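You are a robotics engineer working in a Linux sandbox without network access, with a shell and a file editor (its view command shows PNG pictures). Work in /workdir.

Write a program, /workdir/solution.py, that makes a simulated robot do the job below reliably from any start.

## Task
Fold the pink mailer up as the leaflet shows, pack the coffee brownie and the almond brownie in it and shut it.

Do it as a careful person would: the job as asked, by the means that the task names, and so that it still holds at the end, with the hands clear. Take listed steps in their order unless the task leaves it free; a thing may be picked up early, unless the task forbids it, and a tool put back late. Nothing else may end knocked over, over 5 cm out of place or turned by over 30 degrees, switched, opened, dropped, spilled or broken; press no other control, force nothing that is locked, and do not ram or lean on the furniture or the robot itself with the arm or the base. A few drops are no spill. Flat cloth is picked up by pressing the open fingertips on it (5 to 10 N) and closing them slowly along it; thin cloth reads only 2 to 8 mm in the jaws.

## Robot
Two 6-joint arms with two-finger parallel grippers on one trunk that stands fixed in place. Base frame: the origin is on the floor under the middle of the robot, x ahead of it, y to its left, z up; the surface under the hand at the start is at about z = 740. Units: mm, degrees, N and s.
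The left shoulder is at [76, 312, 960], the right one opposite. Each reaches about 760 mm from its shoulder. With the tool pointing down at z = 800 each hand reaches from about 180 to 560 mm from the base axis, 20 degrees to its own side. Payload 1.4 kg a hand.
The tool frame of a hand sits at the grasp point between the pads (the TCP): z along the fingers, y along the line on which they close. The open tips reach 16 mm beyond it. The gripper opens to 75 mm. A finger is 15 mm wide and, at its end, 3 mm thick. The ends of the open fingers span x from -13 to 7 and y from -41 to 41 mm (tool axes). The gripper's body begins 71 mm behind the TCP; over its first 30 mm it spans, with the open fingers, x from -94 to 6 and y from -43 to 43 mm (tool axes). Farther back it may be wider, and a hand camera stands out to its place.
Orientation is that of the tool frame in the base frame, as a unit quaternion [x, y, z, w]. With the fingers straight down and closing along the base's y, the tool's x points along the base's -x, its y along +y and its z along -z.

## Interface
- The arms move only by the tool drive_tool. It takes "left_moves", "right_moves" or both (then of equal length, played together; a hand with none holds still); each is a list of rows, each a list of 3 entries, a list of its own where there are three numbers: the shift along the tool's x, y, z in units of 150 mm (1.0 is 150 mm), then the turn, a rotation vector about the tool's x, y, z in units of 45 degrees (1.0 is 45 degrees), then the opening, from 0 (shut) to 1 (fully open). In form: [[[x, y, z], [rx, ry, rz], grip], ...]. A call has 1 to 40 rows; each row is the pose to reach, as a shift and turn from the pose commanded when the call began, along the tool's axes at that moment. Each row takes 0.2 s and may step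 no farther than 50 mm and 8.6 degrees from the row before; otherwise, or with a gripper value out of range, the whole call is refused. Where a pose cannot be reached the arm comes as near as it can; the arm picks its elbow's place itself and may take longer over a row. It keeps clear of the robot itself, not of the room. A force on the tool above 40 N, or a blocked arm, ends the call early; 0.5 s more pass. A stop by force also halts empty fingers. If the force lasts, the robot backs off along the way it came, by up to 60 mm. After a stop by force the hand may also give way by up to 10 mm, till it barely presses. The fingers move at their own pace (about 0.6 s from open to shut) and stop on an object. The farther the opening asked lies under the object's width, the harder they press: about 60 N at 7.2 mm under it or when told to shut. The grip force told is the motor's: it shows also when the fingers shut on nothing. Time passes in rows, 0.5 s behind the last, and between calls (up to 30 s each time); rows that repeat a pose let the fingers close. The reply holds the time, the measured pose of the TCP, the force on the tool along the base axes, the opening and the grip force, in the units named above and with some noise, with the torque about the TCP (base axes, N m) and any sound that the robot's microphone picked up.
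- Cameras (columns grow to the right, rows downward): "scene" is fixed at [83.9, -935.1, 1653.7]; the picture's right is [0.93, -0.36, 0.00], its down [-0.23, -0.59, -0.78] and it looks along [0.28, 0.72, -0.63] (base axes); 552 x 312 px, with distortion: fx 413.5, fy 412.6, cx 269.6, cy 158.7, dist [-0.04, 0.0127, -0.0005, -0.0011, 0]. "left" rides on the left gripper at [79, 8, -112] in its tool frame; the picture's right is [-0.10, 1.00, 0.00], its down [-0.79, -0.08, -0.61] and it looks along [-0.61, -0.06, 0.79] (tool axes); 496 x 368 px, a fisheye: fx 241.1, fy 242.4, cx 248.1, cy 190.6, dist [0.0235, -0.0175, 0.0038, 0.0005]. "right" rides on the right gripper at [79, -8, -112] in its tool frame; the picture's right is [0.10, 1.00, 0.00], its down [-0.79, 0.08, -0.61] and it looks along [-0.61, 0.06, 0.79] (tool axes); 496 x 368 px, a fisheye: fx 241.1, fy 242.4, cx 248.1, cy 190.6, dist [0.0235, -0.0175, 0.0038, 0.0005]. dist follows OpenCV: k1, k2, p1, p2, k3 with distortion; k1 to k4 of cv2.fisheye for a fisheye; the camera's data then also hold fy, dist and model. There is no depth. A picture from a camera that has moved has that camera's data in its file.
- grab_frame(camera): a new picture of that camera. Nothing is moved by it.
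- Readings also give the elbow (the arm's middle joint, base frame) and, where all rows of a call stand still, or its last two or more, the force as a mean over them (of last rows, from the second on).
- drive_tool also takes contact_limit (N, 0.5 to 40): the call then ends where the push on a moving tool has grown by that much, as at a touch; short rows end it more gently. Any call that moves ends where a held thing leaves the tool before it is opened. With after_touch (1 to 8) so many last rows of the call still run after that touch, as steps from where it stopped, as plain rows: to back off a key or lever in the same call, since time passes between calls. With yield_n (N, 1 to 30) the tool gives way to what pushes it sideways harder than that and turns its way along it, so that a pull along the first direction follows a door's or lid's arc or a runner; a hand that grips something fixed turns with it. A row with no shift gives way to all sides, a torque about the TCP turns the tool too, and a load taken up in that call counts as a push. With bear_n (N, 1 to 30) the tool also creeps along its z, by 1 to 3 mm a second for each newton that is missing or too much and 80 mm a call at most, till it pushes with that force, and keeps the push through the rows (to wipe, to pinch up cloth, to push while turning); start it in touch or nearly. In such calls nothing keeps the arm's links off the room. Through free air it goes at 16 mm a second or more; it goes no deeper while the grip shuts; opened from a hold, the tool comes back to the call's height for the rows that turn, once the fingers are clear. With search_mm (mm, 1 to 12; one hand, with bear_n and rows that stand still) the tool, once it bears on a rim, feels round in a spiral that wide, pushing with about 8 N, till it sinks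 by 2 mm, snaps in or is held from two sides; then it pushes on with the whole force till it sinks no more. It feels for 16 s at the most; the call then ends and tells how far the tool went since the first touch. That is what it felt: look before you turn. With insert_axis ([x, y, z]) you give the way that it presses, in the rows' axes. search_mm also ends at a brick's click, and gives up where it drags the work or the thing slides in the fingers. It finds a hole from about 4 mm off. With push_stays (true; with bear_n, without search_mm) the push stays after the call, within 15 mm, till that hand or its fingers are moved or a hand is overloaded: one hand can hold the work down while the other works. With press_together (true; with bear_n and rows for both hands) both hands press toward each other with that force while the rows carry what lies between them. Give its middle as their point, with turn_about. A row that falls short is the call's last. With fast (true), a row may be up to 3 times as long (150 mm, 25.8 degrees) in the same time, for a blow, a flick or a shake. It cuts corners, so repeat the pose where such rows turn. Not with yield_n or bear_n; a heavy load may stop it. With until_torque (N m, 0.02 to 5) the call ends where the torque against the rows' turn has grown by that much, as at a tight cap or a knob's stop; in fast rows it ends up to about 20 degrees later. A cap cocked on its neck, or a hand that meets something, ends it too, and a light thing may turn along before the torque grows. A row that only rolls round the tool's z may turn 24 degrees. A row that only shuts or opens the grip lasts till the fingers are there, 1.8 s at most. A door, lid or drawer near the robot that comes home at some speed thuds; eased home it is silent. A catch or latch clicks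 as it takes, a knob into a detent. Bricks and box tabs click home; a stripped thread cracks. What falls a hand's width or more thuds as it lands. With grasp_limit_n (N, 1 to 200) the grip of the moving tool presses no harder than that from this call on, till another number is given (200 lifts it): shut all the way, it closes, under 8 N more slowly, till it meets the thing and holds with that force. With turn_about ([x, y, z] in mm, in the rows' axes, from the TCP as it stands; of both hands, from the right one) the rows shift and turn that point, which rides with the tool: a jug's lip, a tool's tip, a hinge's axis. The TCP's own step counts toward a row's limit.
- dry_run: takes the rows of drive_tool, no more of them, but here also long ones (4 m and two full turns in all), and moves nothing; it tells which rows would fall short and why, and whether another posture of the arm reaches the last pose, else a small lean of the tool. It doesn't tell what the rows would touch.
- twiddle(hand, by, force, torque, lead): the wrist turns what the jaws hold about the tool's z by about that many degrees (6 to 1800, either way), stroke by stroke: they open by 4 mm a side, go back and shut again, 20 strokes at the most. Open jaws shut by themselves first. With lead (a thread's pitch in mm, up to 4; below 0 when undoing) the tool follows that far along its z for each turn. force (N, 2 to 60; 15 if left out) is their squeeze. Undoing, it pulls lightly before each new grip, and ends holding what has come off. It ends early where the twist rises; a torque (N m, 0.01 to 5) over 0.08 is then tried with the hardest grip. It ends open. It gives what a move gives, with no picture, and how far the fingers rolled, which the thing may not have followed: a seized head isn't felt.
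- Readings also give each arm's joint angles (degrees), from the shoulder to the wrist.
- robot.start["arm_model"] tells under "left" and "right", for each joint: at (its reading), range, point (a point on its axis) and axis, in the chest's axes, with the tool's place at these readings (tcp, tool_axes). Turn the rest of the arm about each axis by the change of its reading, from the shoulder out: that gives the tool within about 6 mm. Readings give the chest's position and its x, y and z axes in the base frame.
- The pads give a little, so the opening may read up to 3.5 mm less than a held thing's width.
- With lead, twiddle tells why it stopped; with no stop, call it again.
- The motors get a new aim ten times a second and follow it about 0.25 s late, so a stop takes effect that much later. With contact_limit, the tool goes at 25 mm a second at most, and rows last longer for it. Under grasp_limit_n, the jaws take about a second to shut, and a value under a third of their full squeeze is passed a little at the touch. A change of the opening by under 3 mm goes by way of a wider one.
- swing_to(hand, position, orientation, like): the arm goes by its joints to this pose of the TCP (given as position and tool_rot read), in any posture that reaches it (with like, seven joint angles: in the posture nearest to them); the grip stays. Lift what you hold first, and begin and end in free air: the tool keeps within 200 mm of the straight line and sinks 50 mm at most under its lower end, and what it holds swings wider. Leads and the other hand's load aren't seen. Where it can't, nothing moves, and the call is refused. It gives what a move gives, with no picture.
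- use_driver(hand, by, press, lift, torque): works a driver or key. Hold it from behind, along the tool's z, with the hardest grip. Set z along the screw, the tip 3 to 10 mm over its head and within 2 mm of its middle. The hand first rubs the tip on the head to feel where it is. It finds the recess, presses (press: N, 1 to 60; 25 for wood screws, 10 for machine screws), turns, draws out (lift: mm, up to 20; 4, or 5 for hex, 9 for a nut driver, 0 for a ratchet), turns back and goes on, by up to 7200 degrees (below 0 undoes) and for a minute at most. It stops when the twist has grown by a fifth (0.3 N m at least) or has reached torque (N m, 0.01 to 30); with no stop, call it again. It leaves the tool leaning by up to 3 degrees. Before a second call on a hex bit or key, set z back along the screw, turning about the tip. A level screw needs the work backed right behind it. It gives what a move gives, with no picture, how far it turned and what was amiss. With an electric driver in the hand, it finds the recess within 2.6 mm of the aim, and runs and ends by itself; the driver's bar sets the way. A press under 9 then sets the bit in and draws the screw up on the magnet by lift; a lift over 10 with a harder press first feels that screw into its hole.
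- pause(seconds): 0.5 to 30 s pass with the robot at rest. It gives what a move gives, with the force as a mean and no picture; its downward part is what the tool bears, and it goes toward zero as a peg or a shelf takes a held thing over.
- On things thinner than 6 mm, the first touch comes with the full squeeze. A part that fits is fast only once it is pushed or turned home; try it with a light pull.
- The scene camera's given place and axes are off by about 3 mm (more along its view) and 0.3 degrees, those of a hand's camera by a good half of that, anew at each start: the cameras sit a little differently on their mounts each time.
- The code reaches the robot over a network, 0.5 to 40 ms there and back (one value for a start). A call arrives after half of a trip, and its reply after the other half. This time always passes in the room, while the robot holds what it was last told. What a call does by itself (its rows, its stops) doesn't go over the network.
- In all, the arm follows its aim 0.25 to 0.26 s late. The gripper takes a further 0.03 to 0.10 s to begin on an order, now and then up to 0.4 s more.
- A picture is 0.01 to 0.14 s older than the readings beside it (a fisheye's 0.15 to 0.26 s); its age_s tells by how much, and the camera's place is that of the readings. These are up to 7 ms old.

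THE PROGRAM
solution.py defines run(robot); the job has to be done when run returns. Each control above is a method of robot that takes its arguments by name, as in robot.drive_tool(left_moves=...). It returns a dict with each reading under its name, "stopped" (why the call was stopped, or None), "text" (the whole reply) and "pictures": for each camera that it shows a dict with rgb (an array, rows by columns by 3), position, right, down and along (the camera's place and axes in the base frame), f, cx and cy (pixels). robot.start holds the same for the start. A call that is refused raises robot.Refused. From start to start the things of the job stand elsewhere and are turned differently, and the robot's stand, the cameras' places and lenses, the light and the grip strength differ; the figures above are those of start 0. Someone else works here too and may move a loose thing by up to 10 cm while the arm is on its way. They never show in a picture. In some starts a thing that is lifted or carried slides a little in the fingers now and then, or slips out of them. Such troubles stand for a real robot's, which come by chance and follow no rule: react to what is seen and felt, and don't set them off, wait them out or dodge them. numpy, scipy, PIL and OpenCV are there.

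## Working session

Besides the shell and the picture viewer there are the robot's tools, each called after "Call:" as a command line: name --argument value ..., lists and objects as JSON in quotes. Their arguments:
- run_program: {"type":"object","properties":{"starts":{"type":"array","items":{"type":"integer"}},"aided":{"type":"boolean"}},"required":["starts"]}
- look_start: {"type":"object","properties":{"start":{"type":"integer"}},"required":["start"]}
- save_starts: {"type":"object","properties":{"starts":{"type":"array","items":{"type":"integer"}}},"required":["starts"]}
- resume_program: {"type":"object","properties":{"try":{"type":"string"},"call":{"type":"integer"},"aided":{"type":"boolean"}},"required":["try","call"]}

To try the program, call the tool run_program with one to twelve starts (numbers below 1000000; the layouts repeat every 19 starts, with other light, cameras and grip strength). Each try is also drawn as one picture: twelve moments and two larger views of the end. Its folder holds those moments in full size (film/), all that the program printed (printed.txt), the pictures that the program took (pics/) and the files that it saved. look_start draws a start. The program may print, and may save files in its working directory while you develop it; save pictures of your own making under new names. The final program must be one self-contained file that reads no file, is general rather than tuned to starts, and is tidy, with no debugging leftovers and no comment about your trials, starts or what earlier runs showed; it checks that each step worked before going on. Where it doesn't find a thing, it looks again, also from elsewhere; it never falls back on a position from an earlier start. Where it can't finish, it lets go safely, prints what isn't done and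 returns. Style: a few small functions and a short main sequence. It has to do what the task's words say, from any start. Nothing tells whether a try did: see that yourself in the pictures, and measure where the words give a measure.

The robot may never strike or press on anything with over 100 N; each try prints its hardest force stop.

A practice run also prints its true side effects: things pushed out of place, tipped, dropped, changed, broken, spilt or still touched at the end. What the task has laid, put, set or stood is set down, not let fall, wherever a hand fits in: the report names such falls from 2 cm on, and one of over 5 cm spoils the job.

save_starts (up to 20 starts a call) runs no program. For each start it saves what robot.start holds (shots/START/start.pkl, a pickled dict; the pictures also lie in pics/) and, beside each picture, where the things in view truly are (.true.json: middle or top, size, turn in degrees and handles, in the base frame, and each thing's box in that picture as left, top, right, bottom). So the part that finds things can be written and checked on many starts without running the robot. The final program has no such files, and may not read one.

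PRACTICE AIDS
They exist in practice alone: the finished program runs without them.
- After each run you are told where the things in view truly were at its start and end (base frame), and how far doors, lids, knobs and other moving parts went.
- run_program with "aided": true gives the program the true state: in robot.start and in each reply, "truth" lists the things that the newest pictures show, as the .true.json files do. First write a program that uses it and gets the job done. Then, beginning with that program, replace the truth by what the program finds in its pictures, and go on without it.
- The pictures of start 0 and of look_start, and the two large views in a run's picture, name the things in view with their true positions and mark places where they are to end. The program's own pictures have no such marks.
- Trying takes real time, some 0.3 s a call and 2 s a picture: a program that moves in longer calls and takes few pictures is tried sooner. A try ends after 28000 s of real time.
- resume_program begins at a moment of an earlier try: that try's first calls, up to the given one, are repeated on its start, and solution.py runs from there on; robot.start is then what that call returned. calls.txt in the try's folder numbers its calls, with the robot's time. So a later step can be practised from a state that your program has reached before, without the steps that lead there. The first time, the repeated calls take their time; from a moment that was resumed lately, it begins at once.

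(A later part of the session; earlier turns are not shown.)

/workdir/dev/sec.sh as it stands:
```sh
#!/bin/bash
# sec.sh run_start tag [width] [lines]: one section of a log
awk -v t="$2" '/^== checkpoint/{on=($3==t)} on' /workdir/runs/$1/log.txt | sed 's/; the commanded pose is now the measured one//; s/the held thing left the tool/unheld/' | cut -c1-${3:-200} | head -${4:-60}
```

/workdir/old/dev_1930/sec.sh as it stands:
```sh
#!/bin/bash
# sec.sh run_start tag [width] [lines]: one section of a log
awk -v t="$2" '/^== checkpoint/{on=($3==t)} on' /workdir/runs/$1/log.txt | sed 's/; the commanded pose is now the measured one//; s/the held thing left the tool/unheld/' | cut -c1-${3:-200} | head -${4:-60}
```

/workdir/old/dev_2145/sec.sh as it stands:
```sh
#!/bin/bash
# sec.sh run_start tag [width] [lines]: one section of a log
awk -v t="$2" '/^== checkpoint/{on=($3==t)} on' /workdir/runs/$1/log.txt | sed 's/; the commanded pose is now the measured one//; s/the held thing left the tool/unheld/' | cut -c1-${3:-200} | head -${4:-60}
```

```bash
cd /workdir/dev; cat p8_pack.py p9_lid.py p9z_main.py
```

```text
# ---------------------------------------------------------------- the brownies

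LEAN = 12


def viewing(arm, p):
    """A pose from which the hand's camera looks down on a point of the table."""
    target = apply(inv(ROBOT), [p[0], p[1], TABLE]) * [arm.side, 1, 1]
    out = target - [300, 60, 0]
    eye = target + unit(out) * (np.clip(np.linalg.norm(out) - 110, 170, 320) - np.linalg.norm(out)) + Z * 340
    R = turn(np.cross(Z, unit(out)) * 13) @ facing(target - eye, -out)
    return pose(eye - R @ [80, 0, -134], R)


def find(hands, name):
    """Looks for a brownie where it was last seen, then all over the table."""
    last, side = hands.brownies[name], -1 if name == "almond" else 1
    places = [] if last is None else [last[:2, 3]]
    for place in places + [(x, y * side) for y in (350, 20, -350) for x in (480, 300, 620)]:
        arm = hands.nearest(place)
        if hands.other(arm).place[1, 3] * arm.side < 280:
            park(hands, hands.other(arm))
        hands.play(Path(arm).jaws(0).swing(viewing(arm, place)).wait(1))
        hands.brownies[name] = find_brownie(hands.look(arm), name, place, 260, hands.far)
        if hands.brownies[name] is not None:
            return hands.brownies[name]
    raise NotDone(f"the {name} brownie was not found")


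def grasps(arm, brownie, leans):
    """The best way to take a brownie across its width with one of these leans: its frame and the lean. None if out of reach."""
    def mark(frame, lean):
        path = Path(arm, frame, PAD)
        tools = [path.frame @ T @ path.tool for T in (leaning([0, 0, 9], lean), above(lean))]
        trunk = min(max(x - 210, z - 905) for T in tools for x, _, z in apply(T, [(80, 0, -118), (-80, 0, -85), (-44, 0, -170)]))
        return min(*map(arm.room, tools), trunk, 12) - abs(lean) / 8

    best = max(((brownie @ pose(R=turn(Z * flip)), lean) for flip in (0, 180) for lean in leans), key=lambda way: mark(*way))
    return best if mark(*best) > -abs(best[1]) / 8 else None


def above(lean):
    return leaning([0, 0, 34], lean) @ pose(-Z * 55)


def pick(hands, arm, name, leans):
    """Takes a brownie, after a last look from close above, and lifts it a little. Gives the hand's lean, or None."""
    for _ in range(3):
        brownie = hands.brownies[name]
        way = grasps(arm, brownie, leans)
        if way is None:
            return None
        hands.place(Path(arm, way[0], PAD).jaws(75).swing(above(way[1])).wait(1), within=3)
        found = find_brownie(hands.look(arm), name, brownie[:, 3], 130, hands.far)
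        if found is None:
            return None
        hands.brownies[name] = found
        if np.linalg.norm(apart(brownie, found)[:2]) < 15 and abs(found[:, 0] @ brownie[:, 0]) > cos(12):
            break
    else:
        return None
    frame, lean = found @ pose(R=turn(Z * 180 * (found[:, 0] @ way[0][:, 0] < 0))), way[1]
    hands.place(Path(arm, frame, PAD).to(leaning([0, 0, 30], lean), pace=15), within=2.5)
    hands.play(Path(arm, frame, PAD).to(leaning([0, 0, 9], lean), pace=5).wait(1).jaws(0, 9), grasp_limit_n=20)
    report(hands, 'gripped')
    hands.play(Path(arm, frame, PAD).by(Z * 16, pace=8, push=Z * 1.2).wait(1))
    report(hands, 'lifted', 'scene')
    if 34 < arm.gap < 46:
        return lean
    withdraw(hands)
    return None


def set_down(hands, arm, frame, down):
    hands.play(Path(arm, frame, PAD).to(down, push=-Z * 2, pace=4).wait(2))
    report(hands, 'down', 'scene')
    hands.play(Path(arm, frame, PAD).jaws(46, 4).to(push=[0, 0, 0]).to(down @ pose(-Z * 25), pace=8).to(down @ pose(-Z * 95), pace=18))


def rake(hands, arm, name):
    """Hooks a fingertip behind a brownie that is too far off to be taken, and draws it towards the shoulder."""
    brownie = hands.brownies[name]
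    away = unit((brownie - arm.base)[:3, 3] * [1, 1, 0])
    behind = brownie[:3, 3] + away * (16 + 1 / (abs(away @ brownie[:3, :2]) / [52, 20]).max()) + Z * 7
    slide(hands, {arm: behind - np.arange(0, 140, 9)[:, None] * away}, 3)
    hands.brownies[name] = pose(-away * 120) @ brownie


def clear_away(hands, name, leans=(0, 15, -15, 30, -30, 45)):
    """Sees to it that a brownie lies out of the way of the folding, and within easy reach."""
    for _ in range(6):
        brownie = find(hands, name)
        arm = hands.nearest(brownie[:, 3] - hands.box[:, 3])
        clear = max(400, 25 - (apply(hands.box, OUTLINE)[:, 1] * arm.side).min())
        if (apply(brownie, np.pad(WRAPPER, ((0, 0), (0, 1))))[:, 1] * -arm.side).min() > clear and grasps(arm, brownie, [LEAN]):
            return
        others = [T[:2, 3] for key, T in hands.brownies.items() if key != name and T is not None]
        goal = next(p for p in (np.array([x, -arm.side * (clear + 45)]) for x in (385, 520, 250)) if all(np.linalg.norm(p - q) > 120 for q in others))
        try:
            if grasps(arm, brownie, leans) is None:
                rake(hands, arm, name)
            elif (lean := pick(hands, arm, name, leans)) is not None:
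                down = leaning([abs(goal[1]), goal[0], 8], lean, -90)
                hands.place(Path(arm, ROBOT, PAD).swing(pose(Z * 17) @ down), within=4)
                set_down(hands, arm, ROBOT, down)
                hands.brownies[name] = lying(*goal, 0)
        except Bumped:
            withdraw(hands)
    raise NotDone(f"the {name} brownie could not be moved out of the way")


def is_packed(hands, brownie):
    return (abs(apply(inv(hands.box) @ brownie, np.pad(WRAPPER, ((0, 0), (0, 1))))[:, :2]) < [84, 60]).all()


def pack(hands, name, v, tilt):
    """Lays a brownie lengthwise in the box, so far behind its middle; the hand tilts away from the wall."""
    down = hinge([0, v, 14], X * -tilt) @ leaning([0, v, 14], LEAN)
    for _ in range(5):
        brownie = find(hands, name)
        if is_packed(hands, brownie):
            return
        arm = hands.nearest(brownie[:, 3] - hands.box[:, 3])
        try:
            if grasps(arm, brownie, [LEAN]) is None:
                clear_away(hands, name)
            elif pick(hands, arm, name, [LEAN]) is not None:
                hands.play(hands.path(arm, PAD).swing(pose([230, -20 - v, 14]) @ down).to(pose([175, -20 - v, 80]) @ down, pace=22))
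                hands.place(hands.path(arm, PAD).to(pose([17, -9, 80]) @ down, pace=25), within=2.5)
                hands.play(hands.path(arm, PAD).to(pose([5, -8, 22]) @ down, pace=12).to(pose([2, -4, 8]) @ down, pace=5))
                set_down(hands, arm, hands.box, down)
                hands.brownies[name] = hands.box @ pose(Y * v)
        except Bumped:
            withdraw(hands)
        locate(hands)
    raise NotDone(f"the {name} brownie is not in the box")


# ---------------------------------------------------------------- the lid

LOWERED, PROPPED = 130, 133


def slant_of(hands):
    """How far the lid has come over from lying flat on the table; 180 is shut."""
    return hands.angles["back"] + hands.angles["lid"]


def on_lid(hands, panel, slant, bend=0):
    """The pose of a wing or the tuck when the lid stands at this slant."""
    back = np.interp(slant, (85, 120), (85, 90))
    return folded(panel, {"back": back, "lid": slant - back, panel: bend})


def at_wing(hands, bend, slant, out=0):
    """The pose of the jaws astride a wing, or so far drawn back from it."""
    along = [-cos(48), -sin(48), 0]
    return on_lid(hands, ("wing", 1), slant, bend) @ pose([WING + 22, 190, 0], facing(along, -Y)) @ pose(-Z * out)


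def fold_wings(hands):
    """Each hand takes a wing and turns it in; together they lower the lid till the wings are between the walls."""
    first, bent = slant_of(hands), {arm: np.clip(hands.angles["wing", arm.side], 22, 88) for arm in hands.both}
    hands.place(*[hands.path(arm, PAD).jaws(66).swing(at_wing(hands, bend, first + 4, 90)).to(at_wing(hands, bend, first + 2, 55), pace=15)
                  for arm, bend in bent.items()], within=2.5)
    hands.play(*[hands.path(arm, PAD).to(at_wing(hands, bend, first), pace=10).jaws(6, 3).jaws(0, 3) for arm, bend in bent.items()],
               grasp_limit_n=25)
    report(hands, f'gripped {hands.left.gap} {hands.right.gap}', 'scene')
    if min(arm.gap for arm in hands.both) < 0.6:
        raise Bumped("a wing is not between the jaws")
    paths = [hands.path(arm, PAD) for arm in hands.both]
    for bend, slant in ((40, 78), (60, 82), (78, 88), (88, 98), (93, 108), (94, 119), (93, LOWERED)):
        for path in paths:
            path.to(at_wing(hands, max(bend, bent[path.arm]), slant), push=-Z * 0.7, pace=10)
    hands.play(*[path.wait(2) for path in paths])
    report(hands, 'lowered', 'scene')


def leave_wing(hands, arm):
    hands.play(hands.path(arm, PAD).jaws(30, 3).to(at_wing(hands, 88, LOWERED), push=[0, 0, 0]).to(at_wing(hands, 84, LOWERED - 4, 75), pace=14)
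               .to(leaning([220, -75, 130], 50, -35)))
    report(hands, 'left the wing', 'scene')


def prop_lid(hands, arm):
    """Lays the closed fingers across the rim, where they stop the wing's edge and so the lid."""
    prop = leaning([86, -40, 62], 43, 0, 180)
    hands.place(hands.path(arm, TOE).jaws(0).swing(pose([70, -10, 30]) @ prop).to(pose([28, 0, 10]) @ prop, pace=14), within=2)
    hands.play(hands.path(arm, TOE).to(pose(Z * 6) @ prop, pace=6).to(prop, push=-Z * 8, pace=2).wait(1))
    report(hands, 'propped', 'scene')


def pinch_tuck(hands, path, bend, slant, push):
    """Brings the near fingertip to the outside of the tuck and the far one, once it reaches, as far down the lid."""
    reach, tilt = table(bend, (0, 48, 14), (60, 45, 8), (90, 43, 3), (130, 40, 3))
    gap = min(75, 2 * reach * cos(bend / 2) + 3)
    near = apply(on_lid(hands, "tuck", slant, bend), [10, LID + reach, -2])
    return path.jaws(gap).to(jaws_at(near, max(tilt, slant + bend / 2 - 180)) @ pose(-Y * gap / 2), push=push, pace=7)


def jaws_at(p, tilt):
    """A pose with the jaws closing across the lid's front edge, tilted towards the robot."""
    return pose(p, turn(X * tilt) @ leaning(p, 12)[:3, :3])


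def tuck_in(hands, arm):
    """The jaws squeeze the tuck against the propped lid, then steer it behind the front wall."""
    other = hands.other(arm)
    leave_wing(hands, arm)
    start = pinch_tuck(hands, hands.path(arm), -16, LOWERED - 2, None).T
    hands.place(hands.path(arm).jaws(75).swing(pose([130, -10, 10]) @ start).to(pose([40, 0, 15]) @ start).to(start, pace=12), within=2.5)
    hands.play(pinch_tuck(hands, hands.path(arm), 2, LOWERED, -Z * 0.4).wait(1))
    report(hands, 'on tuck', 'scene')
    leave_wing(hands, other)
    prop_lid(hands, other)
    more = np.zeros(3)
    for bend in (10, 22, 36, 52, 68, 84, 100, 115, 130):
        axes = on_lid(hands, "tuck", PROPPED, bend)[:3, :3]
        force = np.array([0, 0.3 + bend / 110, min(3.9, 0.8 + bend / 7)]) + more
        path = pinch_tuck(hands, hands.path(arm), bend, PROPPED, axes @ force)
        hands.play(path.wait(1))
        more += 0.5 * (arm.felt() @ path.frame[:3, :3] @ axes - force) * [0, 1, 1]
    report(hands, f'tuck folded {more}', 'scene')
    hands.play(hands.path(arm).to(push=[0, 0.5, -1.5], rows=3))
    hands.play(hands.path(other, TOE).to(push=[0, 0, 0]).by([35, 0, 3], pace=9).by([50, 0, 30]))
    report(hands, 'unpropped', 'scene')
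    path = hands.path(arm)
    for slant in (142, 150, 156, 161):
        pinch_tuck(hands, path, 130, slant, [0, -0.3, -1.8])
    for slant, gap, tilt in ((162, 40, 27), (164, 54, 8), (170, 70, 0), (177, 70, -6), (183, 70, -8)):
        far = apply(on_lid(hands, "tuck", slant), [10, LID - 40, -2])
        path.jaws(gap).to(jaws_at(far, tilt) @ pose(Y * gap / 2), push=-Z * 3.5, pace=7)
    hands.play(path.to(push=-Z * 7).wait(2))
    report(hands, 'pressed', 'scene')
    hands.play(lift_off(hands, arm, 60))
    report(hands, 'lid free', 'scene')


def press_lid(hands, arm):
    hands.place(hands.path(arm).jaws(0).swing(leaning([60, -15, 200], 12)).to(leaning([10, -15, 150], 12)), within=3)
    hands.play(hands.path(arm).to(leaning([10, -35, 66], 12), push=-Z * 7, pace=6).wait(3))
    hands.play(lift_off(hands, arm, 100))


# ---------------------------------------------------------------- the job

WORK = 435
SIDE_WALL = ("outer", "rim", "inner")


def bend(hands, step, arm, expected, least):
    """Repeats a step till the panels that it bends are seen to stand at this angle at least."""
    for _ in range(5):
        bring(hands)
        try:
            step(hands, arm)
        except Bumped:
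            withdraw(hands)
        locate(hands, expected)
        if min(hands.angles[name] for name, angle in expected.items() if angle > least) > least:
            return
    raise NotDone(f"step {step.__name__} did not bend the card far enough")


def clear_table(hands):
    for name in hands.brownies:
        clear_away(hands, name)
    locate(hands)


def back_station(hands, room):
    """The back wall is worked where that much room is left before the leaflet; turned a little where it is far off."""
    x = min(hands.far - room, WORK - 10)
    return x, -90 - np.clip((x - 385) / 4, 0, 10)


def begin_back(hands):
    hands.station = back_station(hands, 312) if hands.far > 630 else (hands.far - 290, -55)
    bring(hands)
    if min(len(arm.sights) for arm in hands.both) < 7:
        calibrate(hands)
        locate(hands)
    bend(hands, loosen_back, hands.right, {"back": 20}, 11)
    hands.station = back_station(hands, 312)
    bend(hands, start_back, hands.right, {"back": 45, "lid": -5}, 30)


def raise_back(hands):
    if hands.box[0, 3] < 375:
        hands.station = back_station(hands, 228)
    bend(hands, finish_back, hands.right, {"back": 73}, 56)
    hands.station = WORK, -90


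def raise_front(hands):
    for arm in hands.both:
        bend(hands, loosen_side, arm, {("inner", arm.side): 16}, 10)
    bend(hands, loosen_front, hands.right, {"front": 16}, 9)
    bend(hands, push_front, hands.right, {"front": 74}, 58)


def turn_ears(hands):
    for arm in hands.both:
        bend(hands, fold_ears, arm, {("front ear", arm.side): 85, ("back ear", arm.side): 85}, 60)


def close_side(hands, arm):
    """Rolls a side up and presses it home, while the other hand holds the far ears or the far side."""
    other, second = hands.other(arm), bool(hands.locked)
    if second:
        take_side(hands, other, 13)
        glance(hands, arm)
    else:
        square_walls(hands, arm)
    hands.angles.update(front=88, back=88)
    lean_lid(hands, arm)
    if hands.angles["outer", arm.side] < 20:
        fold_ear(hands, arm, "back")
    if not roll_side(hands, arm):
        lean_lid(hands, arm)
        if not roll_side(hands, arm):
            raise Bumped("the side caught on its way up")
    lock_side(hands, arm, None if second else other)
    let_go(hands, arm, *[other] * second)


def raise_side(hands, arm):
    names = [(name, arm.side) for name in SIDE_WALL]
    for _ in range(4):
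        hands.heard, walls = "", {name: hands.angles[name] for name in ENDS}
        carry_back(hands) if hands.locked else bring(hands)
        try:
            close_side(hands, arm)
        except Bumped:
            withdraw(hands)
        if "click" in hands.heard:
            names += [("front ear", arm.side), ("back ear", arm.side)]
            hands.angles.update(dict.fromkeys(names, 90))
            hands.locked.update(names, ["front"])
            return locate(hands)
        locate(hands, {**walls, **{name: max(hands.angles[name], 1) for name in names}})
    raise NotDone(f"the {arm.name} side wall did not click home")


def raise_sides(hands):
    raise_side(hands, hands.right)
    hands.station = WORK + 5, -91
    raise_side(hands, hands.left)
    hands.station = WORK + 17, -91


def pack_both(hands):
    carry_back(hands)
    pack(hands, "almond", 31, -14)
    pack(hands, "coffee", -19, 3)


def shut_lid(hands):
    locate(hands)
    carry_back(hands)
    for _ in range(4):
        try:
            if slant_of(hands) < 140:
                fold_wings(hands)
                tuck_in(hands, hands.right)
            else:
                press_lid(hands, hands.right)
        except Bumped:
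            withdraw(hands)
        hands.angles["back"] = 87
        locate(hands, {"lid": 90, "tuck": 88, ("wing", 1): 89, ("wing", -1): 89})
        if slant_of(hands) > 170:
            return
    raise NotDone("the lid is not shut")


STEPS = (calibrate, clear_table, begin_back, raise_back, raise_front, turn_ears, raise_sides, pack_both, shut_lid)


def run(robot):
    hands = Hands(robot)
    try:
        for step in STEPS:
            step(hands)
    except (NotDone, robot.Refused) as trouble:
        print(f"Not done, from {step.__name__} on: {trouble}")
        with suppress(NotDone, robot.Refused):
            withdraw(hands)
```

```bash
cd /workdir/dev; cat p3_cam.py p4_model.py p5_see.py; cat mk.py harness.py all.py
```

```text
# ---------------------------------------------------------------- cameras

class Camera:
    """A picture with its lens, its pose (x right, y down, z along the view) and the colours that matter."""

    def __init__(self, picture):
        self.focal = np.array([picture["f"], picture.get("fy", picture["f"])], float)
        self.centre = np.array([picture["cx"], picture["cy"]], float)
        self.dist = np.array(picture.get("dist", np.zeros(5)), float)
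        self.fisheye = picture.get("model") == "fisheye"
        axes = np.column_stack([picture["right"], picture["down"], picture["along"]])
        self.pose = pose(picture["position"], Rotation.from_matrix(axes).as_matrix())
        rgb = cv2.GaussianBlur(np.float32(picture["rgb"]), (0, 0), 0.7)
        red, green, blue = cv2.split(np.log(rgb + 12))
        self.lit = np.clip((rgb.max(2) / np.float32(np.percentile(rgb.max(2), 90)) - 0.27) / 0.15, 0, 1)
        self.light, self.pink, self.yellow = green, red + blue - 2 * green, green - blue
        wood = (self.lit > 0.9) & (self.yellow > np.percentile(self.yellow[self.lit > 0.9], 75))
        self.pink -= np.median(self.pink[wood])
        self.yellow -= np.median(self.yellow[wood])
        glare = np.clip((rgb[..., 0] - 235) / 15, 0, 1)
        self.card = np.clip((self.pink + 0.1 * glare - 0.27) / 0.1, -1, 1) * self.lit

    def pixels(self, p):
        """Pixels of points given in the camera's own frame."""
        k, r = self.dist, np.hypot(p[..., 0], p[..., 1]) + 1e-9
        theta = np.minimum(np.arctan2(r, p[..., 2]), 1.4 if self.fisheye else 1.1)
        if self.fisheye:
            t2 = theta ** 2
            xy = p[..., :2] * (theta * (1 + t2 * (k[0] + t2 * (k[1] + t2 * (k[2] + t2 * k[3])))) / r)[..., None]
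        else:
            x, y, r2 = p[..., 0] * np.tan(theta) / r, p[..., 1] * np.tan(theta) / r, np.tan(theta) ** 2
            g = 1 + r2 * (k[0] + r2 * (k[1] + r2 * k[4]))
            xy = np.stack([x * g + 2 * k[2] * x * y + k[3] * (r2 + 2 * x * x),
                           y * g + 2 * k[3] * x * y + k[2] * (r2 + 2 * y * y)], -1)
        return xy * self.focal + self.centre

    def project(self, points):
        return self.pixels(apply(inv(self.pose), points))

    def plan(self, image, xs, ys, level):
        """An image as seen from above, a row for each y."""
        return sample(image, self.project(np.dstack([*np.meshgrid(xs, ys), np.full((len(ys), len(xs)), level)])))


def sample(image, pixels):
    return cv2.remap(np.float32(image), np.float32(pixels), None, cv2.INTER_LINEAR)


# ---------------------------------------------------------------- the mailer
# Its frame: x to the right, y towards the lid, z up, from the middle of the floor's card.

TABLE, CARD = 740.0, 3.0
SIDE, END, HEIGHT = 98.3, 61.5, 63.0
EAR, RIM, INNER, LID, WING = 94.8, 161.5, 168.1, 244.2, 87.0


def mirrored(half):
    return half + [(-x, y) for x, y in half[::-1]]


def panels():
    """Each panel's parent, a point and the axis of its crease, and its outline in the flat blank."""
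    notch = [(0, -114.8), (7.1, -117.5), (10.5, -124.5)]
    parts = {"floor": (None, None, None, mirrored([(SIDE, -END), (SIDE, END)])),
             "front": ("floor", (0, -END), -X, mirrored(notch + [(EAR, -124.5), (EAR, -END)])),
             "back": ("floor", (0, END), X, mirrored([(EAR, END), (EAR, END + HEIGHT)])),
             "lid": ("back", (0, END + HEIGHT), X, mirrored([(WING, END + HEIGHT), (WING, LID)])),
             "tuck": ("lid", (0, LID), X, mirrored([(82.8, LID), (82.8, 284), (77, 295), (67, 301)]))}
    ear = [(EAR, 64), (153.2, 64), (153.2, 107.5), (128, 121.2), (EAR, 123.5)]
    wing = [(WING, 126), (107.5, 132.8), (126.3, 152), (141.7, 176.5), (141.7, 220), (WING, 238)]
    inner = [(INNER, 59.3), (230.4, 56.8), (230.4, 44), (233.2, 43), (233.2, 22), (230.4, 21)]
    for s in (1, -1):
        def part(parent, x, outline, flip=1):
            return parent, (s * x, 0), -s * Y, [(s * u, flip * v) for u, v in outline][::s * flip]

        parts["front ear", s] = part("front", EAR, ear, -1)
        parts["back ear", s] = part("back", EAR, ear)
        parts["wing", s] = part("lid", WING, wing)
        parts["outer", s] = part("floor", SIDE, [(SIDE, -END), (RIM, -END), (RIM, END), (SIDE, END)])
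        parts["rim", s] = part(("outer", s), RIM, [(RIM, -59.6), (INNER, -59.3), (INNER, 59.3), (RIM, 59.6)])
        parts["inner", s] = part(("rim", s), INNER, [(u, -v) for u, v in inner] + inner[::-1])
    return parts


PANELS = panels()


def folded(name, angles):
    """Takes points of a panel from the flat blank to where these angles put them."""
    parent, point, axis, _ = PANELS[name]
    if parent is None:
        return np.eye(4)
    return folded(parent, angles) @ hinge((*point, 0), axis * angles.get(name, 0))


def border(name, step):
    """Points all round a panel of the flat blank, and the outward directions there."""
    corners = np.pad(PANELS[name][3], ((0, 0), (0, 1)))
    return np.array([(a + (b - a) * share, unit(np.cross(b - a, Z))) for a, b in zip(corners, np.roll(corners, -1, 0)) if (a != b).any()
                     for share in np.linspace(0, 1, int(np.linalg.norm(b - a) / step) + 1, endpoint=False)]).transpose(1, 0, 2)


def cut_edge():
    """Points along the flat blank's outer edge, and the outward directions there."""
    def on_card(p):
        return any(cv2.pointPolygonTest(np.float32(outline), tuple(p[:2]), False) >= 0 for *_, outline in PANELS.values())

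    return np.array([(p + Z * CARD / 2, out) for name in PANELS for p, out in zip(*border(name, 3))
                     if not (on_card(p + out) or on_card(p + 5 * out))]).transpose(1, 0, 2)


BORDERS = {name: border(name, 30)[0] for name in PANELS}
OUTLINE, OUTWARD = cut_edge()
CONTENTS = np.array([(u, v, z) for u in (-66, 66) for v in (-46, 52) for z in (5, 22)])


def shape(box, angles):
    """The borders of all panels in the base frame."""
    poses = {None: box}
    for name, (parent, point, axis, _) in PANELS.items():
        poses[name] = poses[parent] @ hinge((*point, 0), axis * angles.get(name, 0)) if parent else box
    return [apply(poses[name], BORDERS[name]) for name in PANELS]


def lying(x, y, yaw):
    return pose([x, y, TABLE + CARD / 2], turn(Z * yaw))


# ---------------------------------------------------------------- seeing

def stencil(outlines, yaw, step):
    """A kernel that averages a plan view over these outlines."""
    half = int(max(np.linalg.norm(outline, axis=1).max() for outline in outlines) / step) + 2
    kernel = np.zeros((2 * half + 1, 2 * half + 1), np.uint8)
    for outline in outlines:
        cv2.fillPoly(kernel, [np.int32(16 * (outline @ turn(Z * yaw)[:2, :2].T / step + half))], 1, cv2.LINE_8, 4)
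    return np.float32(kernel / kernel.sum())


def best_match(rate, xs, ys, yaws):
    """The best of the marks that a function gives for each yaw to all places of a plan view, and its pose."""
    marks = np.array([rate(yaw) for yaw in yaws])
    k, j, i = np.unravel_index(marks.argmax(), marks.shape)
    return marks.max(), lying(xs[i], ys[j], yaws[k])


def find_blank(camera):
    """The flat blank's rough pose, or None."""
    xs, ys = np.arange(-100, 900, 8), np.arange(-700, 700, 8)
    plan, outlines = camera.plan(camera.card, xs, ys, TABLE + CARD), [points[:, :2] for points in BORDERS.values()]
    mark, box = best_match(lambda yaw: cv2.filter2D(plan, -1, stencil(outlines, yaw, 8)), xs, ys, np.arange(0, 360, 4))
    return box if mark > 0.55 else None


def find_leaflet(camera, box):
    """The x at which the bare table ends beyond the flat blank."""
    xs, ys = np.arange(box[0, 3], 1000, 2), np.arange(-100, 101, 10)
    other = camera.plan(camera.pink - camera.yellow > 0.22, xs, ys, TABLE)
    blank_end = apply(box, OUTLINE)[:, 0].max()
    other[:, xs < blank_end] = 0
    other[:, -40:] = 1
    lasting = cv2.blur(other, (30, 1), anchor=(0, 0))
    return np.percentile(xs[((other > 0.5) & (lasting > 0.8)).argmax(1)], 30)


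def rectangle(left, right, low, high):
    return np.array([(left, low), (right, low), (right, high), (left, high)])


WRAPPER = rectangle(-50, 50, -18, 18)
AROUND = [rectangle(-50, 50, 22, 30), rectangle(-50, 50, -30, -22), rectangle(55, 63, -18, 18), rectangle(-63, -55, -18, 18)]
LETTERS = [rectangle(-45, -25, -4, 4), rectangle(25, 45, -4, 4), rectangle(-25, 25, -16, 16)]


def dark_print(camera):
    """Thin dark strokes on a pale ground, away from the fingers; only a hand's camera is near enough for them."""
    strokes = cv2.morphologyEx(camera.light, cv2.MORPH_BLACKHAT, np.ones((9, 9)))
    pale = (abs(camera.pink - 0.12) < 0.2) & (camera.yellow > -0.35) & (cv2.blur(camera.lit, (25, 25)) > 0.8)
    return np.clip(strokes - 0.05, 0, 0.3) * pale * camera.fisheye


def find_brownie(camera, name, near, reach, far):
    """A brownie's pose within reach of a place: where its wrapper stands out on all four sides. None if nowhere."""
    if name == "almond":
        colour, strokes = np.clip(-0.4 * camera.yellow - 0.7 * camera.pink, -0.1, 0.4), 0 * camera.light
    else:
        colour, strokes = 0.6 * camera.light - camera.yellow - 3 * np.maximum(abs(camera.pink - 0.08) - 0.14, 0), dark_print(camera)
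    bare = (camera.lit > 0.9) & (camera.yellow > -0.2) & (abs(camera.pink) < 0.15)

    def search(near, reach, step, yaws):
        def mean(image, outline, yaw):
            return cv2.filter2D(image, -1, stencil([outline], yaw, step))

        def rate(yaw):
            sides = [mean(around, side, yaw) for side in AROUND]
            lettered = np.min([mean(ink, part, yaw) for part in LETTERS], 0)
            return mean(inside, WRAPPER, yaw) - 0.7 * np.max(sides, 0) - 0.3 * np.mean(sides, 0) + 3 * lettered - unlikely

        xs, ys = (np.arange(middle - reach - 70, middle + reach + 71, step) for middle in near[:2])
        plan, ink, wood, card = (camera.plan(image, xs, ys, TABLE + 19) for image in (colour, strokes, bare, camera.card > 0.5))
        weighted, wood, card = (cv2.blur(image, (180 // step, 180 // step)) for image in (plan * wood, wood, card))
        around = np.maximum(plan, weighted / (wood + 1e-3) - 0.08)
        inside = cv2.morphologyEx(plan, cv2.MORPH_CLOSE, np.ones((10 // step | 1,) * 2))
        unlikely = 2 * np.maximum(0.5 - wood - card, 0) + (xs > far - 45) + (np.hypot(xs - near[0], ys[:, None] - near[1]) > reach)
        return best_match(rate, xs, ys, yaws)

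    _, found = search(near, reach, 3, np.arange(0, 180, 10))
    mark, found = search(found[:, 3], 9, 1, heading(found[:, 0]) + np.arange(-9, 10, 1.5))
    note('mark', round(float(mark), 2))
    return found if mark > (0.15 if camera.fisheye else 0.09) else None


def silhouette(camera, borders, contents):
    mask = np.zeros(camera.card.shape, np.uint8)
    pixels = np.int32(16 * camera.project(np.vstack(borders)))
    for part in np.split(pixels, np.cumsum([len(points) for points in borders[:-1]])):
        cv2.fillPoly(mask, [part], 1, cv2.LINE_8, 4)
    return cv2.fillConvexPoly(mask, cv2.convexHull(np.int32(camera.project(contents))), 0)


def climb(rate, x, moves, steps):
    """Goes uphill along these moves, in ever finer steps."""
    best = rate(x)
    for step in steps:
        before = None
        while best != before:
            before = best
            for move in [sign * step * move for move in moves for sign in (1, -1)]:
                while (mark := rate(x + move)) > best:
                    best, x = mark, x + move
    return x


def fit_mailer(cameras, box, angles, unsure=(), locked=()):
    """The mailer's pose and angles whose silhouettes cover the most pink; the share of pink in them, and its area.

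    Angles that are neither flat nor locked are refined; those that are unsure are tried over their whole range.
    """
    names = [name for name in PANELS if (angles[name] or name in unsure) and name not in locked]
    first = np.array([*box[:2, 3], heading(box[:, 0]), *[angles[name] for name in names]], float)
    moves = dict(zip(["x", "y", "yaw", *names], np.diag([1, 1, 0.5] + [1.5] * len(names))))
    if "back" in moves and "lid" in moves:
        moves["slant"] = moves["back"] - moves["lid"]

    def masks(x):
        borders = shape(lying(*x[:3]), {**angles, **dict(zip(names, x[3:]))})
        return [silhouette(camera, borders, apply(lying(*x[:3]), CONTENTS * ("front" in locked))) for camera in cameras]

    def rate(x):
        covered = sum(cv2.mean(camera.card, mask)[0] * cv2.countNonZero(mask) for camera, mask in zip(cameras, masks(x)))
        return covered - 3 * np.abs(x - first)[3:].sum() - 1000 * np.maximum(-8 - x[3:], 0).sum()

    x = first
    for _ in range(2):
        x = climb(rate, x, list(moves.values())[:3], (16, 4))
        for name in [name for name in names if name in unsure]:
            x = max([x] + [x + moves[name] / 1.5 * (angle - x[3 + names.index(name)]) for angle in range(0, 121, 6)], key=rate)
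    x = climb(rate, x, moves.values(), (4, 2, 1, 0.5))
    inside = np.concatenate([camera.card[mask > 0] for camera, mask in zip(cameras, masks(x))])
    return lying(*x[:3]), {**angles, **dict(zip(names, x[3:]))}, inside.sum() / max(abs(inside).sum(), 2000), inside.sum()


def find_edges(camera, points, outward, reach):
    """Where the pink ends, near these points of the camera's frame: pixels, and which were found."""
    px = camera.pixels(points)
    normal = camera.pixels(points + outward) - px
    normal /= np.linalg.norm(normal, axis=1)[:, None] + 1e-9
    d = np.arange(-reach - 3, reach + 3.01, 0.5)
    line = px[:, None] + d[None, :, None] * normal[:, None]
    pink, lit = sample(camera.pink, line), sample(camera.lit, line)
    fall = (pink[:, 4:-8] - pink[:, 8:-4]) * (np.minimum(lit[:, :-12], lit[:, 12:]) > 0.5)
    k, i = fall[:, 1:-1].argmax(1) + 1, np.arange(len(px))
    a, b, c = fall[i, k - 1], fall[i, k], fall[i, k + 1]
    shift = d[6:-6][k] + 0.25 * np.clip((a - c) / (a - 2 * b + c - 1e-9), -2, 2)
    return px + shift[:, None] * normal, b > 0.12


def fit_blank(camera, seen):
    """The flat blank's pose in the camera's frame and its covariance; None where too few edges agree."""
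    def covered(x):
        spots = apply(nudge(x) @ seen, OUTLINE - 8 * OUTWARD)
        return sample(camera.card, camera.pixels(spots)[:, None]).sum() - 0.1 * (x[3:] ** 2).sum()

    seen = nudge(climb(covered, np.zeros(6), np.diag([3, 3, 0, 1, 1, 1]), (4, 2, 1))) @ seen
    along = np.cross(Z, OUTWARD)
    for reach in (20, 14, 8, 4, 3):
        points = apply(seen, OUTLINE)
        tangent = camera.pixels(points + along @ seen[:3, :3].T) - camera.pixels(points)
        target, found = find_edges(camera, points, OUTWARD @ seen[:3, :3].T, reach)
        normal = (tangent[:, ::-1] * [1, -1] / (np.linalg.norm(tangent, axis=1)[:, None] + 1e-9))[found]
        for _ in range(5):
            miss, J = slopes(lambda x: ((camera.pixels(apply(nudge(x) @ seen, OUTLINE[found])) - target[found]) * normal).sum(1), np.zeros(6))
            weight = 1 / (1 + (miss / (0.3 + reach / 8)) ** 2)
            firm = (J.T * weight) @ J + np.diag([1, 1, 1, 10, 10, 10]) * (0.3 if reach > 10 else 1e-3)
            seen = nudge(-np.linalg.solve(firm, (J.T * weight) @ miss)) @ seen
    note(f'{(abs(miss) < 0.8).sum()}/{found.sum()}')
    if (abs(miss) < 0.8).sum() < max(200, 0.7 * found.sum()):
        return None
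    return seen, 8 * np.linalg.inv(firm) + np.diag([0.4, 0.4, 0.4, 0.1, 0.1, 0.1]) ** 2


#!/usr/bin/env python3
"""mk.py experiment [run:checkpoint ...]: builds solution.py for a development run"""
import sys,glob,base64,pickle
src=''.join(open(f).read() for f in sorted(glob.glob('/workdir/dev/p[0-9]*_*.py')))+open('/workdir/dev/harness.py').read()+open(f'/workdir/dev/{sys.argv[1]}.py').read()
R=[]
for a in sys.argv[2:]:
    run,tag=a.split(':'); f=sorted(glob.glob(f'/workdir/runs/{run}*'))[0]+f'/ck_{tag}.pkl'; b=open(f,'rb').read()
    R.append(base64.b64encode(b).decode()); print('resume',f.split('/')[-2],'call',pickle.loads(b)['n'])
src=src.replace('RESUME = []','RESUME = %r'%R)
compile(src,'solution.py','exec'); open('/workdir/solution.py','w').write(src)
# ---- development harness
import pickle, time, base64, sys, os, traceback
np.set_printoptions(precision=1, suppress=True, linewidth=200)
LOGF = None
PICS = False       # report() takes a scene picture
SUPERVISE = True   # a wrong measure is replaced by the truth
def log(*a):
    global LOGF
    if LOGF is None: LOGF = open('log.txt', 'w')
    print(*a, file=LOGF, flush=True)
NOTES = []
def note(*a): NOTES.append(' '.join(map(str, a)))
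def notes(): s = '; '.join(NOTES); NOTES.clear(); return s
class Spy:
    def __init__(s, robot, n=0):
        s.robot, s.start, s.Refused, s.n, s.truth, s.shots, s.hands, s.t, s.fits, s.when = robot, robot.start, robot.Refused, n, {}, [], None, 0, [], {}
        s.note(robot.start)
    def note(s, r, picture=True):
        if picture:
            s.fresh = {t['name'].replace('pink mailer ', ''): t for t in r.get('truth') or []}
            s.truth.update(s.fresh); s.when.update(dict.fromkeys(s.fresh, s.n))
        s.t = r.get('t', s.t)
    def __getattr__(s, name):
        def call(**k):
            r = getattr(s.robot, name)(**k); s.n += 1; s.note(r, name == 'grab_frame')
            if r.get('stopped'): log(f'  #{s.n} STOPPED', r['stopped'][:110], '@', where())
            extra = [l for l in r['text'].split('\n') if l and not l.startswith(('left_', 'right_', 'chest', 't:', 'left joints', 'right joints', 'taken', 'stops so far', 'stopped in'))]
            if extra and name != 'dry_run': log(f'  #{s.n} t={s.t}', extra, '@', where())
            if name == 'grab_frame':
                p = r['pictures'][k['camera']]; arm = getattr(s.hands, k['camera'], None)
                s.shots.append(dict(n=s.n, cam=k['camera'], pic=p, truth=dict(s.fresh), tools={a.name: (a.place, a.gap) for a in s.hands.both}, box=s.hands.box, at=where()))
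            return r
        return call
    def dump(s): pickle.dump(s.shots, open('shots.pkl', 'wb')); pickle.dump(s.fits, open('fits.pkl', 'wb'))
def where():
    f, out = sys._getframe(2), []
    while f and f.f_code.co_name not in ('experiment', 'run'):
        if f.f_code.co_name not in ('send', 'play', 'place', 'look', '<lambda>', 'report', 'call', 'spied'): out.append(f'{f.f_code.co_name}:{f.f_lineno - f.f_code.co_firstlineno}')
        f = f.f_back
    return '<'.join(out[:3])
plain_look = Hands.look
def spied_look(self, arm=None):
    camera = plain_look(self, arm); self.robot.shots[-1]['pose'] = camera.pose; camera.n = self.robot.n
    return camera
spied_look.__code__ = spied_look.__code__.replace(co_name='look')
Hands.look = spied_look
LONG = {'front': 'front wall', 'back': 'back wall', 'lid': 'lid', 'tuck': 'tuck flap', **{(k, s): w + ' ' + n for s, w in ((1, 'right'), (-1, 'left')) for k, n in {'front ear': 'front ear', 'back ear': 'back ear', 'wing': 'lid wing', 'outer': 'outer wall', 'rim': 'wall top', 'inner': 'inner wall'}.items()}}
SHORT = {n: {'front': 'F', 'back': 'B', 'lid': 'Lid', 'tuck': 'Tk'}.get(n) or 'LR'[n[1] > 0] + {'front ear': 'fe', 'back ear': 'be', 'wing': 'w', 'outer': 'o', 'rim': 'r', 'inner': 'i'}[n[0]] for n in LONG}
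def angles(spy):
    m = spy.fresh.get('pink mailer')
    now = {SHORT[n]: round(spy.fresh[l]['now']) for n, l in LONG.items() if 'now' in spy.fresh.get(l, {})}
    if m: now['box'] = '%d,%d,%d,%d' % (*m['centre'][:2], m['yaw'], m['tilt'])
    for b in ('almond', 'coffee'):
        t = spy.fresh.get(b + ' brownie')
        if t: now[b[:3]] = '%d,%d,%d,%d' % (*np.round(np.array(t['centre']) / 2) * 2, t['yaw'])
    old = vars(spy).setdefault('told', {}); new = {k: v for k, v in now.items() if (v != old.get(k) if isinstance(v, str) else abs(v - old.get(k, 0)) > 1)}; old.update(new)
    return ' '.join(f'{k}={v}' for k, v in new.items())
def report(hands, tag, cam=None):
    spy = hands.robot
    if cam and PICS: hands.look()
    B = inv(hands.box)
    log(f'#{spy.n} {tag}:', angles(spy) if cam else '', *[f'| {a.name[0]} tip{ints(apply(B @ a.place, a.point))} off{ints(B[:3, :3] @ (apply(a.place, a.point) - apply(a.aim, a.point)))} F{ints(B[:3, :3] @ a.felt())} g{a.gap:.0f}' for a in hands.both if a.place[2, 3] < 930 and moved(a)])
def moved(a):
    old = getattr(a, 'reported', None); now = np.r_[a.place[:3, 3], a.gap, a.push]
    if old is None or abs(now - old).max() > 1.5: a.reported = now; return True
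def ints(v): return '(' + ','.join(str(int(round(x))) for x in v) + ')'
def true_state(spy, since):
    T = {k: v for k, v in spy.truth.items() if spy.when[k] >= since}; Q, A = [], []
    for n, p, a in [('front wall', -1j * END, -1), ('back wall', 1j * END, 1), ('right outer wall', SIDE, -1j), ('left outer wall', -SIDE, 1j)]:
        if n in T: Q.append((complex(*T[n]['pivot'][:2]), p)); A.append(complex(*T[n]['axis'][:2]) / a)
    if 'pink mailer' in T: Q.append((complex(*T['pink mailer']['centre'][:2]), 0)); A.append(np.exp(1j * np.radians(T['pink mailer']['yaw'])))
    if not Q: return None, {}
    r = np.mean(A); r /= abs(r); c = np.mean([q - r * p for q, p in Q])
    return lying(c.real, c.imag, np.degrees(np.angle(r))), {n: T[l]['now'] for n, l in LONG.items() if l in T}
plain_fit = fit_mailer
def fit_mailer(cameras, box, angles_, unsure=(), locked=()):
    t0 = time.process_time(); out = plain_fit(cameras, box, angles_, unsure, locked); spy = SPY; t0 = time.process_time() - t0
    B, A = true_state(spy, cameras[0].n)
    if B is not None and not cameras[0].fisheye: spy.hands.seen_off = out[0] @ inv(B)
    off = getattr(spy.hands, 'off', np.eye(4))
    spy.fits.append(dict(ns=[c.n for c in cameras], box=box, angles=dict(angles_), unsure=list(unsure), locked=set(locked), out=(out[0], dict(out[1]), *out[2:]), true=(B, A), off=off))
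    if B is not None and cameras[0].fisheye: B = off @ B
    if NOTES: log('   .', notes())
    if B is None:
        log(f'#{spy.n} fit {out[2]:.2f} at {ints([*out[0][:2, 3], heading(out[0][:, 0])])}', ' '.join(f'{SHORT[n]}={a:.0f}' for n, a in out[1].items() if n in SHORT and a)); return out
    d = apart(np.eye(4), inv(B) @ out[0])
    log(f'#{spy.n} fit {out[2]:.2f} {t0:.1f}s true{ints([*B[:2, 3], heading(B[:, 0])])} err({d[0]:.1f},{d[1]:.1f},{d[5]:.1f})', ' '.join(f'{SHORT[n]}={a:.0f}' + (f'[{out[1][n]:.0f}]' if abs(out[1][n] - a) > 3 else '') for n, a in A.items() if abs(a) > 3 or abs(out[1][n]) > 3))
    if SUPERVISE and cameras[0].fisheye and (np.hypot(*d[:2]) > 5 or abs(d[5]) > 2.5 or out[2] < 0.7 or any(abs(out[1][n] - A[n]) > 12 for n in A if n in unsure)):
        log('   SUPERVISED'); return B, {**out[1], **{n: a for n, a in A.items() if abs(a) > 3}}, 1, 1e9
    return out
plain_blank = fit_blank
def fit_blank(*a):
    SPY.hands.off = getattr(SPY.hands, 'seen_off', np.eye(4)); return plain_blank(*a)
plain_brownie = find_brownie
def find_brownie(camera, name, *a, **k):
    out = plain_brownie(camera, name, *a, **k); t = SPY.fresh.get(name + ' brownie')
    if t or out is not None:
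        true = t and np.r_[apply(getattr(SPY.hands, 'off', np.eye(4)), t['centre'])[:2], t['yaw']]; got = None if out is None else np.r_[out[:2, 3], heading(out[:, 0])]
        log(f'#{SPY.n} {name} true {ints([*t["centre"], t["yaw"], t["tilt"]]) if t else None}', 'not found' if out is None else f'err {np.r_[(got - true)[:2], (got[2] - true[2] + 90) % 180 - 90]}' if t else f'got {got}', notes())
    return out
def checkpoint(hands, tag):
    spy = hands.robot
    state = {k: v for k, v in vars(hands).items() if k not in ('robot', 'left', 'right', 'both', 'reply', 'play', 'give_up')}
    pickle.dump(dict(n=spy.n, t=spy.t, tag=tag, state=state, arms=[vars(a) for a in hands.both]), open(f'ck_{tag}.pkl', 'wb')); log(f'== checkpoint {tag} call {spy.n} t={spy.t}')
RESUME = []
def begin(robot):
    global SPY
    cks = [pickle.loads(base64.b64decode(r)) for r in RESUME]
    ck = min(cks, key=lambda c: abs(c['t'] - robot.start['t']) / 20 + sum(np.linalg.norm(a['reading'][:3, 3] - robot.start[a['name'] + '_position']) for a in c['arms'])) if cks and robot.start['t'] > 1 else None
    SPY = spy = Spy(robot, ck['n'] if ck else 0)
    if not ck:
        hands = Hands(spy)
    else:
        hands = Hands.__new__(Hands); hands.robot = spy; vars(hands).update(ck['state'])
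        hands.both = hands.left, hands.right = Arm.__new__(Arm), Arm.__new__(Arm)
        for a, v in zip(hands.both, ck['arms']): vars(a).update(v)
    spy.hands = hands; spy.tag = ck and ck['tag']
    return hands
def steps(hands, last=None):
    names = [s.__name__ for s in STEPS]
    for step in STEPS[names.index(hands.robot.tag) if hands.robot.tag else 0:]:
        checkpoint(hands, step.__name__); step(hands)
        if step.__name__ == last: break
    checkpoint(hands, 'end')
def run(robot):
    t0 = time.time(); hands = begin(robot)
    try: experiment(hands)
    except Exception as e:
        log('FAILED', repr(e), '@', '<'.join(f'{f.name}:{f.lineno}' for f in traceback.extract_tb(e.__traceback__)[:1:-1])); print(repr(e)[:200])
    hands.robot.dump(); log('wall', round(time.time() - t0), 'sim', hands.robot.t)
def traced(hands, n, cam='scene', least=12):
    """long paths are played n rows at a time, with a report after each part"""
    def play(*paths, **o):
        count = max(len(p.rows) for p in paths)
        if count < least or not any(r[2].any() and r[2][2] > -12 for p in paths for r in p.rows): return Hands.play(hands, *paths, **o)
        rows = [p.wait(count - len(p.rows)).rows for p in paths]
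        for i in range(0, count, n):
            for p, r in zip(paths, rows): p.rows = r[i:i + n]
            Hands.play(hands, *paths, **o); report(hands, f'row {i + n}', cam)
    if n: hands.play = play
    else: vars(hands).pop('play', None)
def experiment(hands):
    steps(hands)
```

```bash
cd /workdir/dev; for s in 3 8 10 13 15 17 18; do echo "== $s"; ./sec.sh 052_start$s shut_lid 230 40 | grep -v checkpoint | grep -E "tuck folded|unpropped|pressed|lid free|fit|on tuck|propped|STOP|reach"; done
```

```text
== 3
#448 fit 0.97 0.2s true(449,1,-97) err(1.0,2.3,0.1) Rfe=90 Rbe=90 Ro=90 Rr=82[90] Ri=97[90] Lfe=90 Lo=90 Lr=80[90] Li=99[90]
#457 on tuck: 
#464 propped:  | l tip(-84,-48,62) off(1,-9,-1) F(0,2,-9) g0
#473 tuck folded [ 0.   0.3 -0.3]:  | r tip(16,-6,116) off(6,4,0) F(-1,3,-2) g36
#475 unpropped:  | l tip(-173,-38,92) off(-5,3,-2) F(1,0,0) g0 | r tip(14,-7,117) off(4,2,0) F(-1,0,-2) g36
#476 pressed:  | l tip(-173,-42,94) off(-4,-2,-1) F(2,1,-1) g0 | r tip(10,-43,76) off(2,11,9) F(-1,-1,-10) g70
#477 lid free:  | r tip(5,-47,128) off(-3,7,2) F(0,-1,-1) g70
#483 fit 0.96 0.4s true(441,3,-99) err(-0.3,-3.4,0.2) Lid=60[63] Tk=66 Rfe=90 Rw=88 Ro=90 Rr=81[90] Ri=98[90] Lfe=90 Lw=88 Lo=90 Lr=80[90] Li=99[90]
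#492 fit 0.95 0.4s true(441,3,-99) err(-1.9,-5.6,1.0) Tk=48 Rfe=90 Rbe=90 Rw=88 Ro=90 Rr=80[90] Ri=99[90] Lfe=90 Lw=88 Lo=90 Lr=80[90] Li=99[90]
#500 fit 0.96 0.5s true(441,3,-99) err(-0.4,-4.1,0.0) Tk=32 Rfe=90 Rbe=90 Rw=88 Ro=90 Rr=80 Ri=100 Lfe=90 Lw=88 Lo=90 Lr=80 Li=100
#509 fit 0.96 0.5s true(441,3,-99) err(-2.0,-3.3,0.0) Tk=30 Rfe=90 Rbe=90 Rw=88 Ro=90 Rr=80 Ri=100 Lfe=90 Lw=89 Lo=90 Lr=80 Li=100
== 8
#423 fit 0.97 0.1s true(447,-6,-94) err(0.2,3.5,-0.1) Rfe=90 Rbe=90 Ro=90 Rr=89[81] Ri=90[98] Lfe=90 Lo=90 Lr=92 Li=88
#432 on tuck: 
#439 propped:  | l tip(-89,-50,60) off(-4,-10,-3) F(2,2,-9) g0
#448 tuck folded [ 0.  -0.2  0.9]:  | l tip(-88,-48,60) off(-3,-8,-3) F(2,2,-9) g0 | r tip(14,-2,122) off(4,8,5) F(-1,4,-2) g37
#450 unpropped:  | l tip(-170,-35,95) off(-1,7,1) F(0,-1,0) g0 | r tip(12,-7,120) off(2,3,4) F(-1,0,-3) g37
#451 pressed:  | l tip(-170,-39,96) off(-1,2,2) F(1,0,-1) g0 | r tip(8,-43,66) off(0,11,-1) F(0,-2,-7) g70
#452 lid free:  | r tip(2,-46,132) off(-7,8,7) F(1,-1,-2) g70
#458 fit 0.96 0.6s true(456,-4,-89) err(-0.2,1.3,-0.8) Rfe=90 Rbe=90 Rw=88 Ro=90 Rr=87[81] Ri=93[98] Lfe=90 Lbe=90 Lw=89 Lo=90 Lr=92 Li=88
== 10
#473 fit 0.97 0.2s true(450,-8,-94) err(-0.6,1.7,0.1) Rfe=90 Rbe=90 Ro=90 Rr=85[90] Ri=94[90] Lfe=90 Lo=90 Lr=81[90] Li=98[90]
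#482 on tuck: 
#489 propped:  | l tip(-88,-49,61) off(-2,-9,-3) F(2,2,-9) g0
#498 tuck folded [ 0.   0.4 -0.2]:  | r tip(13,-4,119) off(3,6,2) F(-1,3,-2) g37
#500 unpropped:  | l tip(-172,-42,90) off(-3,-1,-5) F(1,0,1) g0 | r tip(12,-6,120) off(2,3,3) F(0,0,-2) g37
#501 pressed:  | r tip(6,-44,67) off(-2,11,1) F(0,-1,-7) g70
#502 lid free:  | r tip(2,-48,135) off(-6,7,10) F(1,-1,-3) g70
#508 fit 0.95 0.5s true(445,-2,-94) err(1.6,-0.8,0.1) Rfe=90 Rbe=90 Rw=89 Ro=90 Rr=84[90] Ri=96[90] Lfe=90 Lbe=90 Lw=89 Lo=90 Lr=81[90] Li=98[90]
== 13
#662 fit 0.96 0.1s true(454,8,-92) err(-0.4,-3.5,-0.2) Rfe=90 Rbe=90 Ro=90 Rr=81[90] Ri=98[90] Lfe=90 Lo=90 Lr=79[90] Li=100[90]
#671 on tuck: 
#676 propped:  | l tip(-88,-44,61) off(-2,-4,-2) F(1,1,-8) g0
#685 tuck folded [0.  1.1 0.7]:  | r tip(16,-6,118) off(6,3,2) F(-1,4,-3) g36
#687 unpropped:  | l tip(-171,-37,101) off(-2,4,6) F(2,0,-2) g0 | r tip(13,-10,119) off(3,0,2) F(-1,1,-2) g36
#688 pressed:  | r tip(11,-44,66) off(1,9,-1) F(0,-1,-6) g70
#689 lid free:  | r tip(4,-46,135) off(-5,8,10) F(0,-1,-3) g70
#695 fit 0.94 0.4s true(447,11,-91) err(0.7,-1.8,-0.4) Rfe=90 Rbe=90 Rw=89 Ro=90 Rr=81[90] Ri=98[90] Lfe=90 Lbe=90 Lw=89 Lo=90 Lr=79[90] Li=100[90]
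== 15
#469 fit 0.99 0.2s true(443,-17,-92) err(-1.0,-0.0,-0.3) Rfe=90 Ro=90 Rr=90 Ri=89 Lfe=90 Lo=90 Lr=91 Li=88
#480 on tuck: 
#484 propped:  | l tip(-89,-45,61) off(-3,-4,-1) F(2,1,-9) g0
#493 tuck folded [0.  0.2 0.6]:  | r tip(15,-6,121) off(5,4,5) F(-1,4,-3) g37
#495 unpropped:  | l tip(-169,-42,98) off(1,-1,4) F(1,1,-2) g0 | r tip(13,-7,121) off(3,2,4) F(-1,1,-3) g36
#496 pressed:  | r tip(12,-44,66) off(3,9,-1) F(-1,-1,-7) g70
#497 lid free:  | r tip(6,-49,132) off(-3,5,7) F(0,-1,-2) g70
#503 fit 0.97 0.4s true(446,-15,-92) err(-1.3,-1.0,0.3) Rfe=90 Rbe=90 Rw=89 Ro=90 Rr=89 Ri=90 Lfe=90 Lbe=90 Lw=89 Lo=90 Lr=91 Li=89
== 17
#420 fit 0.97 0.2s true(453,-11,-95) err(0.0,1.7,-0.8) Rfe=90 Rbe=90 Ro=90 Rr=88 Ri=91 Lfe=90 Lo=90 Lr=80[90] Li=99[90]
#429 on tuck: 
#433 propped:  | l tip(-86,-44,63) off(0,-4,1) F(1,1,-9) g0
#442 tuck folded [0.  1.1 0. ]:  | r tip(13,-6,118) off(3,4,1) F(-1,3,-3) g36
#444 unpropped:  | l tip(-171,-35,95) off(-3,5,0) F(1,-1,0) g0 | r tip(11,-8,118) off(2,1,1) F(0,0,-2) g36
#445 pressed:  | l tip(-172,-39,97) off(-3,1,2) F(1,0,-1) g0 | r tip(9,-42,67) off(1,11,0) F(0,-2,-7) g70
#446 lid free:  | r tip(6,-47,131) off(-2,7,6) F(0,-1,-2) g70
#452 fit 0.94 0.5s true(453,-10,-95) err(2.4,1.0,-0.1) Rfe=90 Rbe=90 Rw=89 Ro=90 Rr=88 Ri=91 Lfe=90 Lbe=90 Lw=89 Lo=90 Lr=83[90] Li=96[90]
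== 18
#503 fit 0.97 0.1s true(444,-2,-93) err(-1.5,-1.4,0.6) Rfe=90 Rbe=90 Ro=90 Rr=83[90] Ri=96[90] Lfe=90 Lo=90 Lr=85[90] Li=95[90]
  #508 STOPPED stopped in row 9 (left hand): unheld @ fold_wings:5<shut_lid:6<steps:3
#514 on tuck: 
#521 propped:  | l tip(-91,-39,62) off(-2,0,0) F(1,0,-9) g0
#530 tuck folded [ 0.   1.4 -0.4]:  | r tip(12,-5,120) off(2,5,3) F(0,3,-4) g37
#532 unpropped:  | l tip(-174,-30,97) off(-3,10,2) F(1,-2,0) g0 | r tip(9,-6,120) off(-1,3,3) F(0,0,-2) g37
#533 pressed:  | l tip(-176,-35,97) off(-5,5,2) F(2,0,-1) g0 | r tip(6,-42,66) off(-2,12,-1) F(0,-2,-7) g70
#534 lid free:  | r tip(4,-46,138) off(-4,8,13) F(0,-1,-4) g70
#540 fit 0.96 0.3s true(439,3,-94) err(1.7,0.1,-0.6) Rfe=90 Rbe=90 Rw=89 Ro=90 Rr=82[90] Ri=97[90] Lfe=90 Lbe=90 Lw=89 Lo=90 Lr=84[90] Li=95[90]
```

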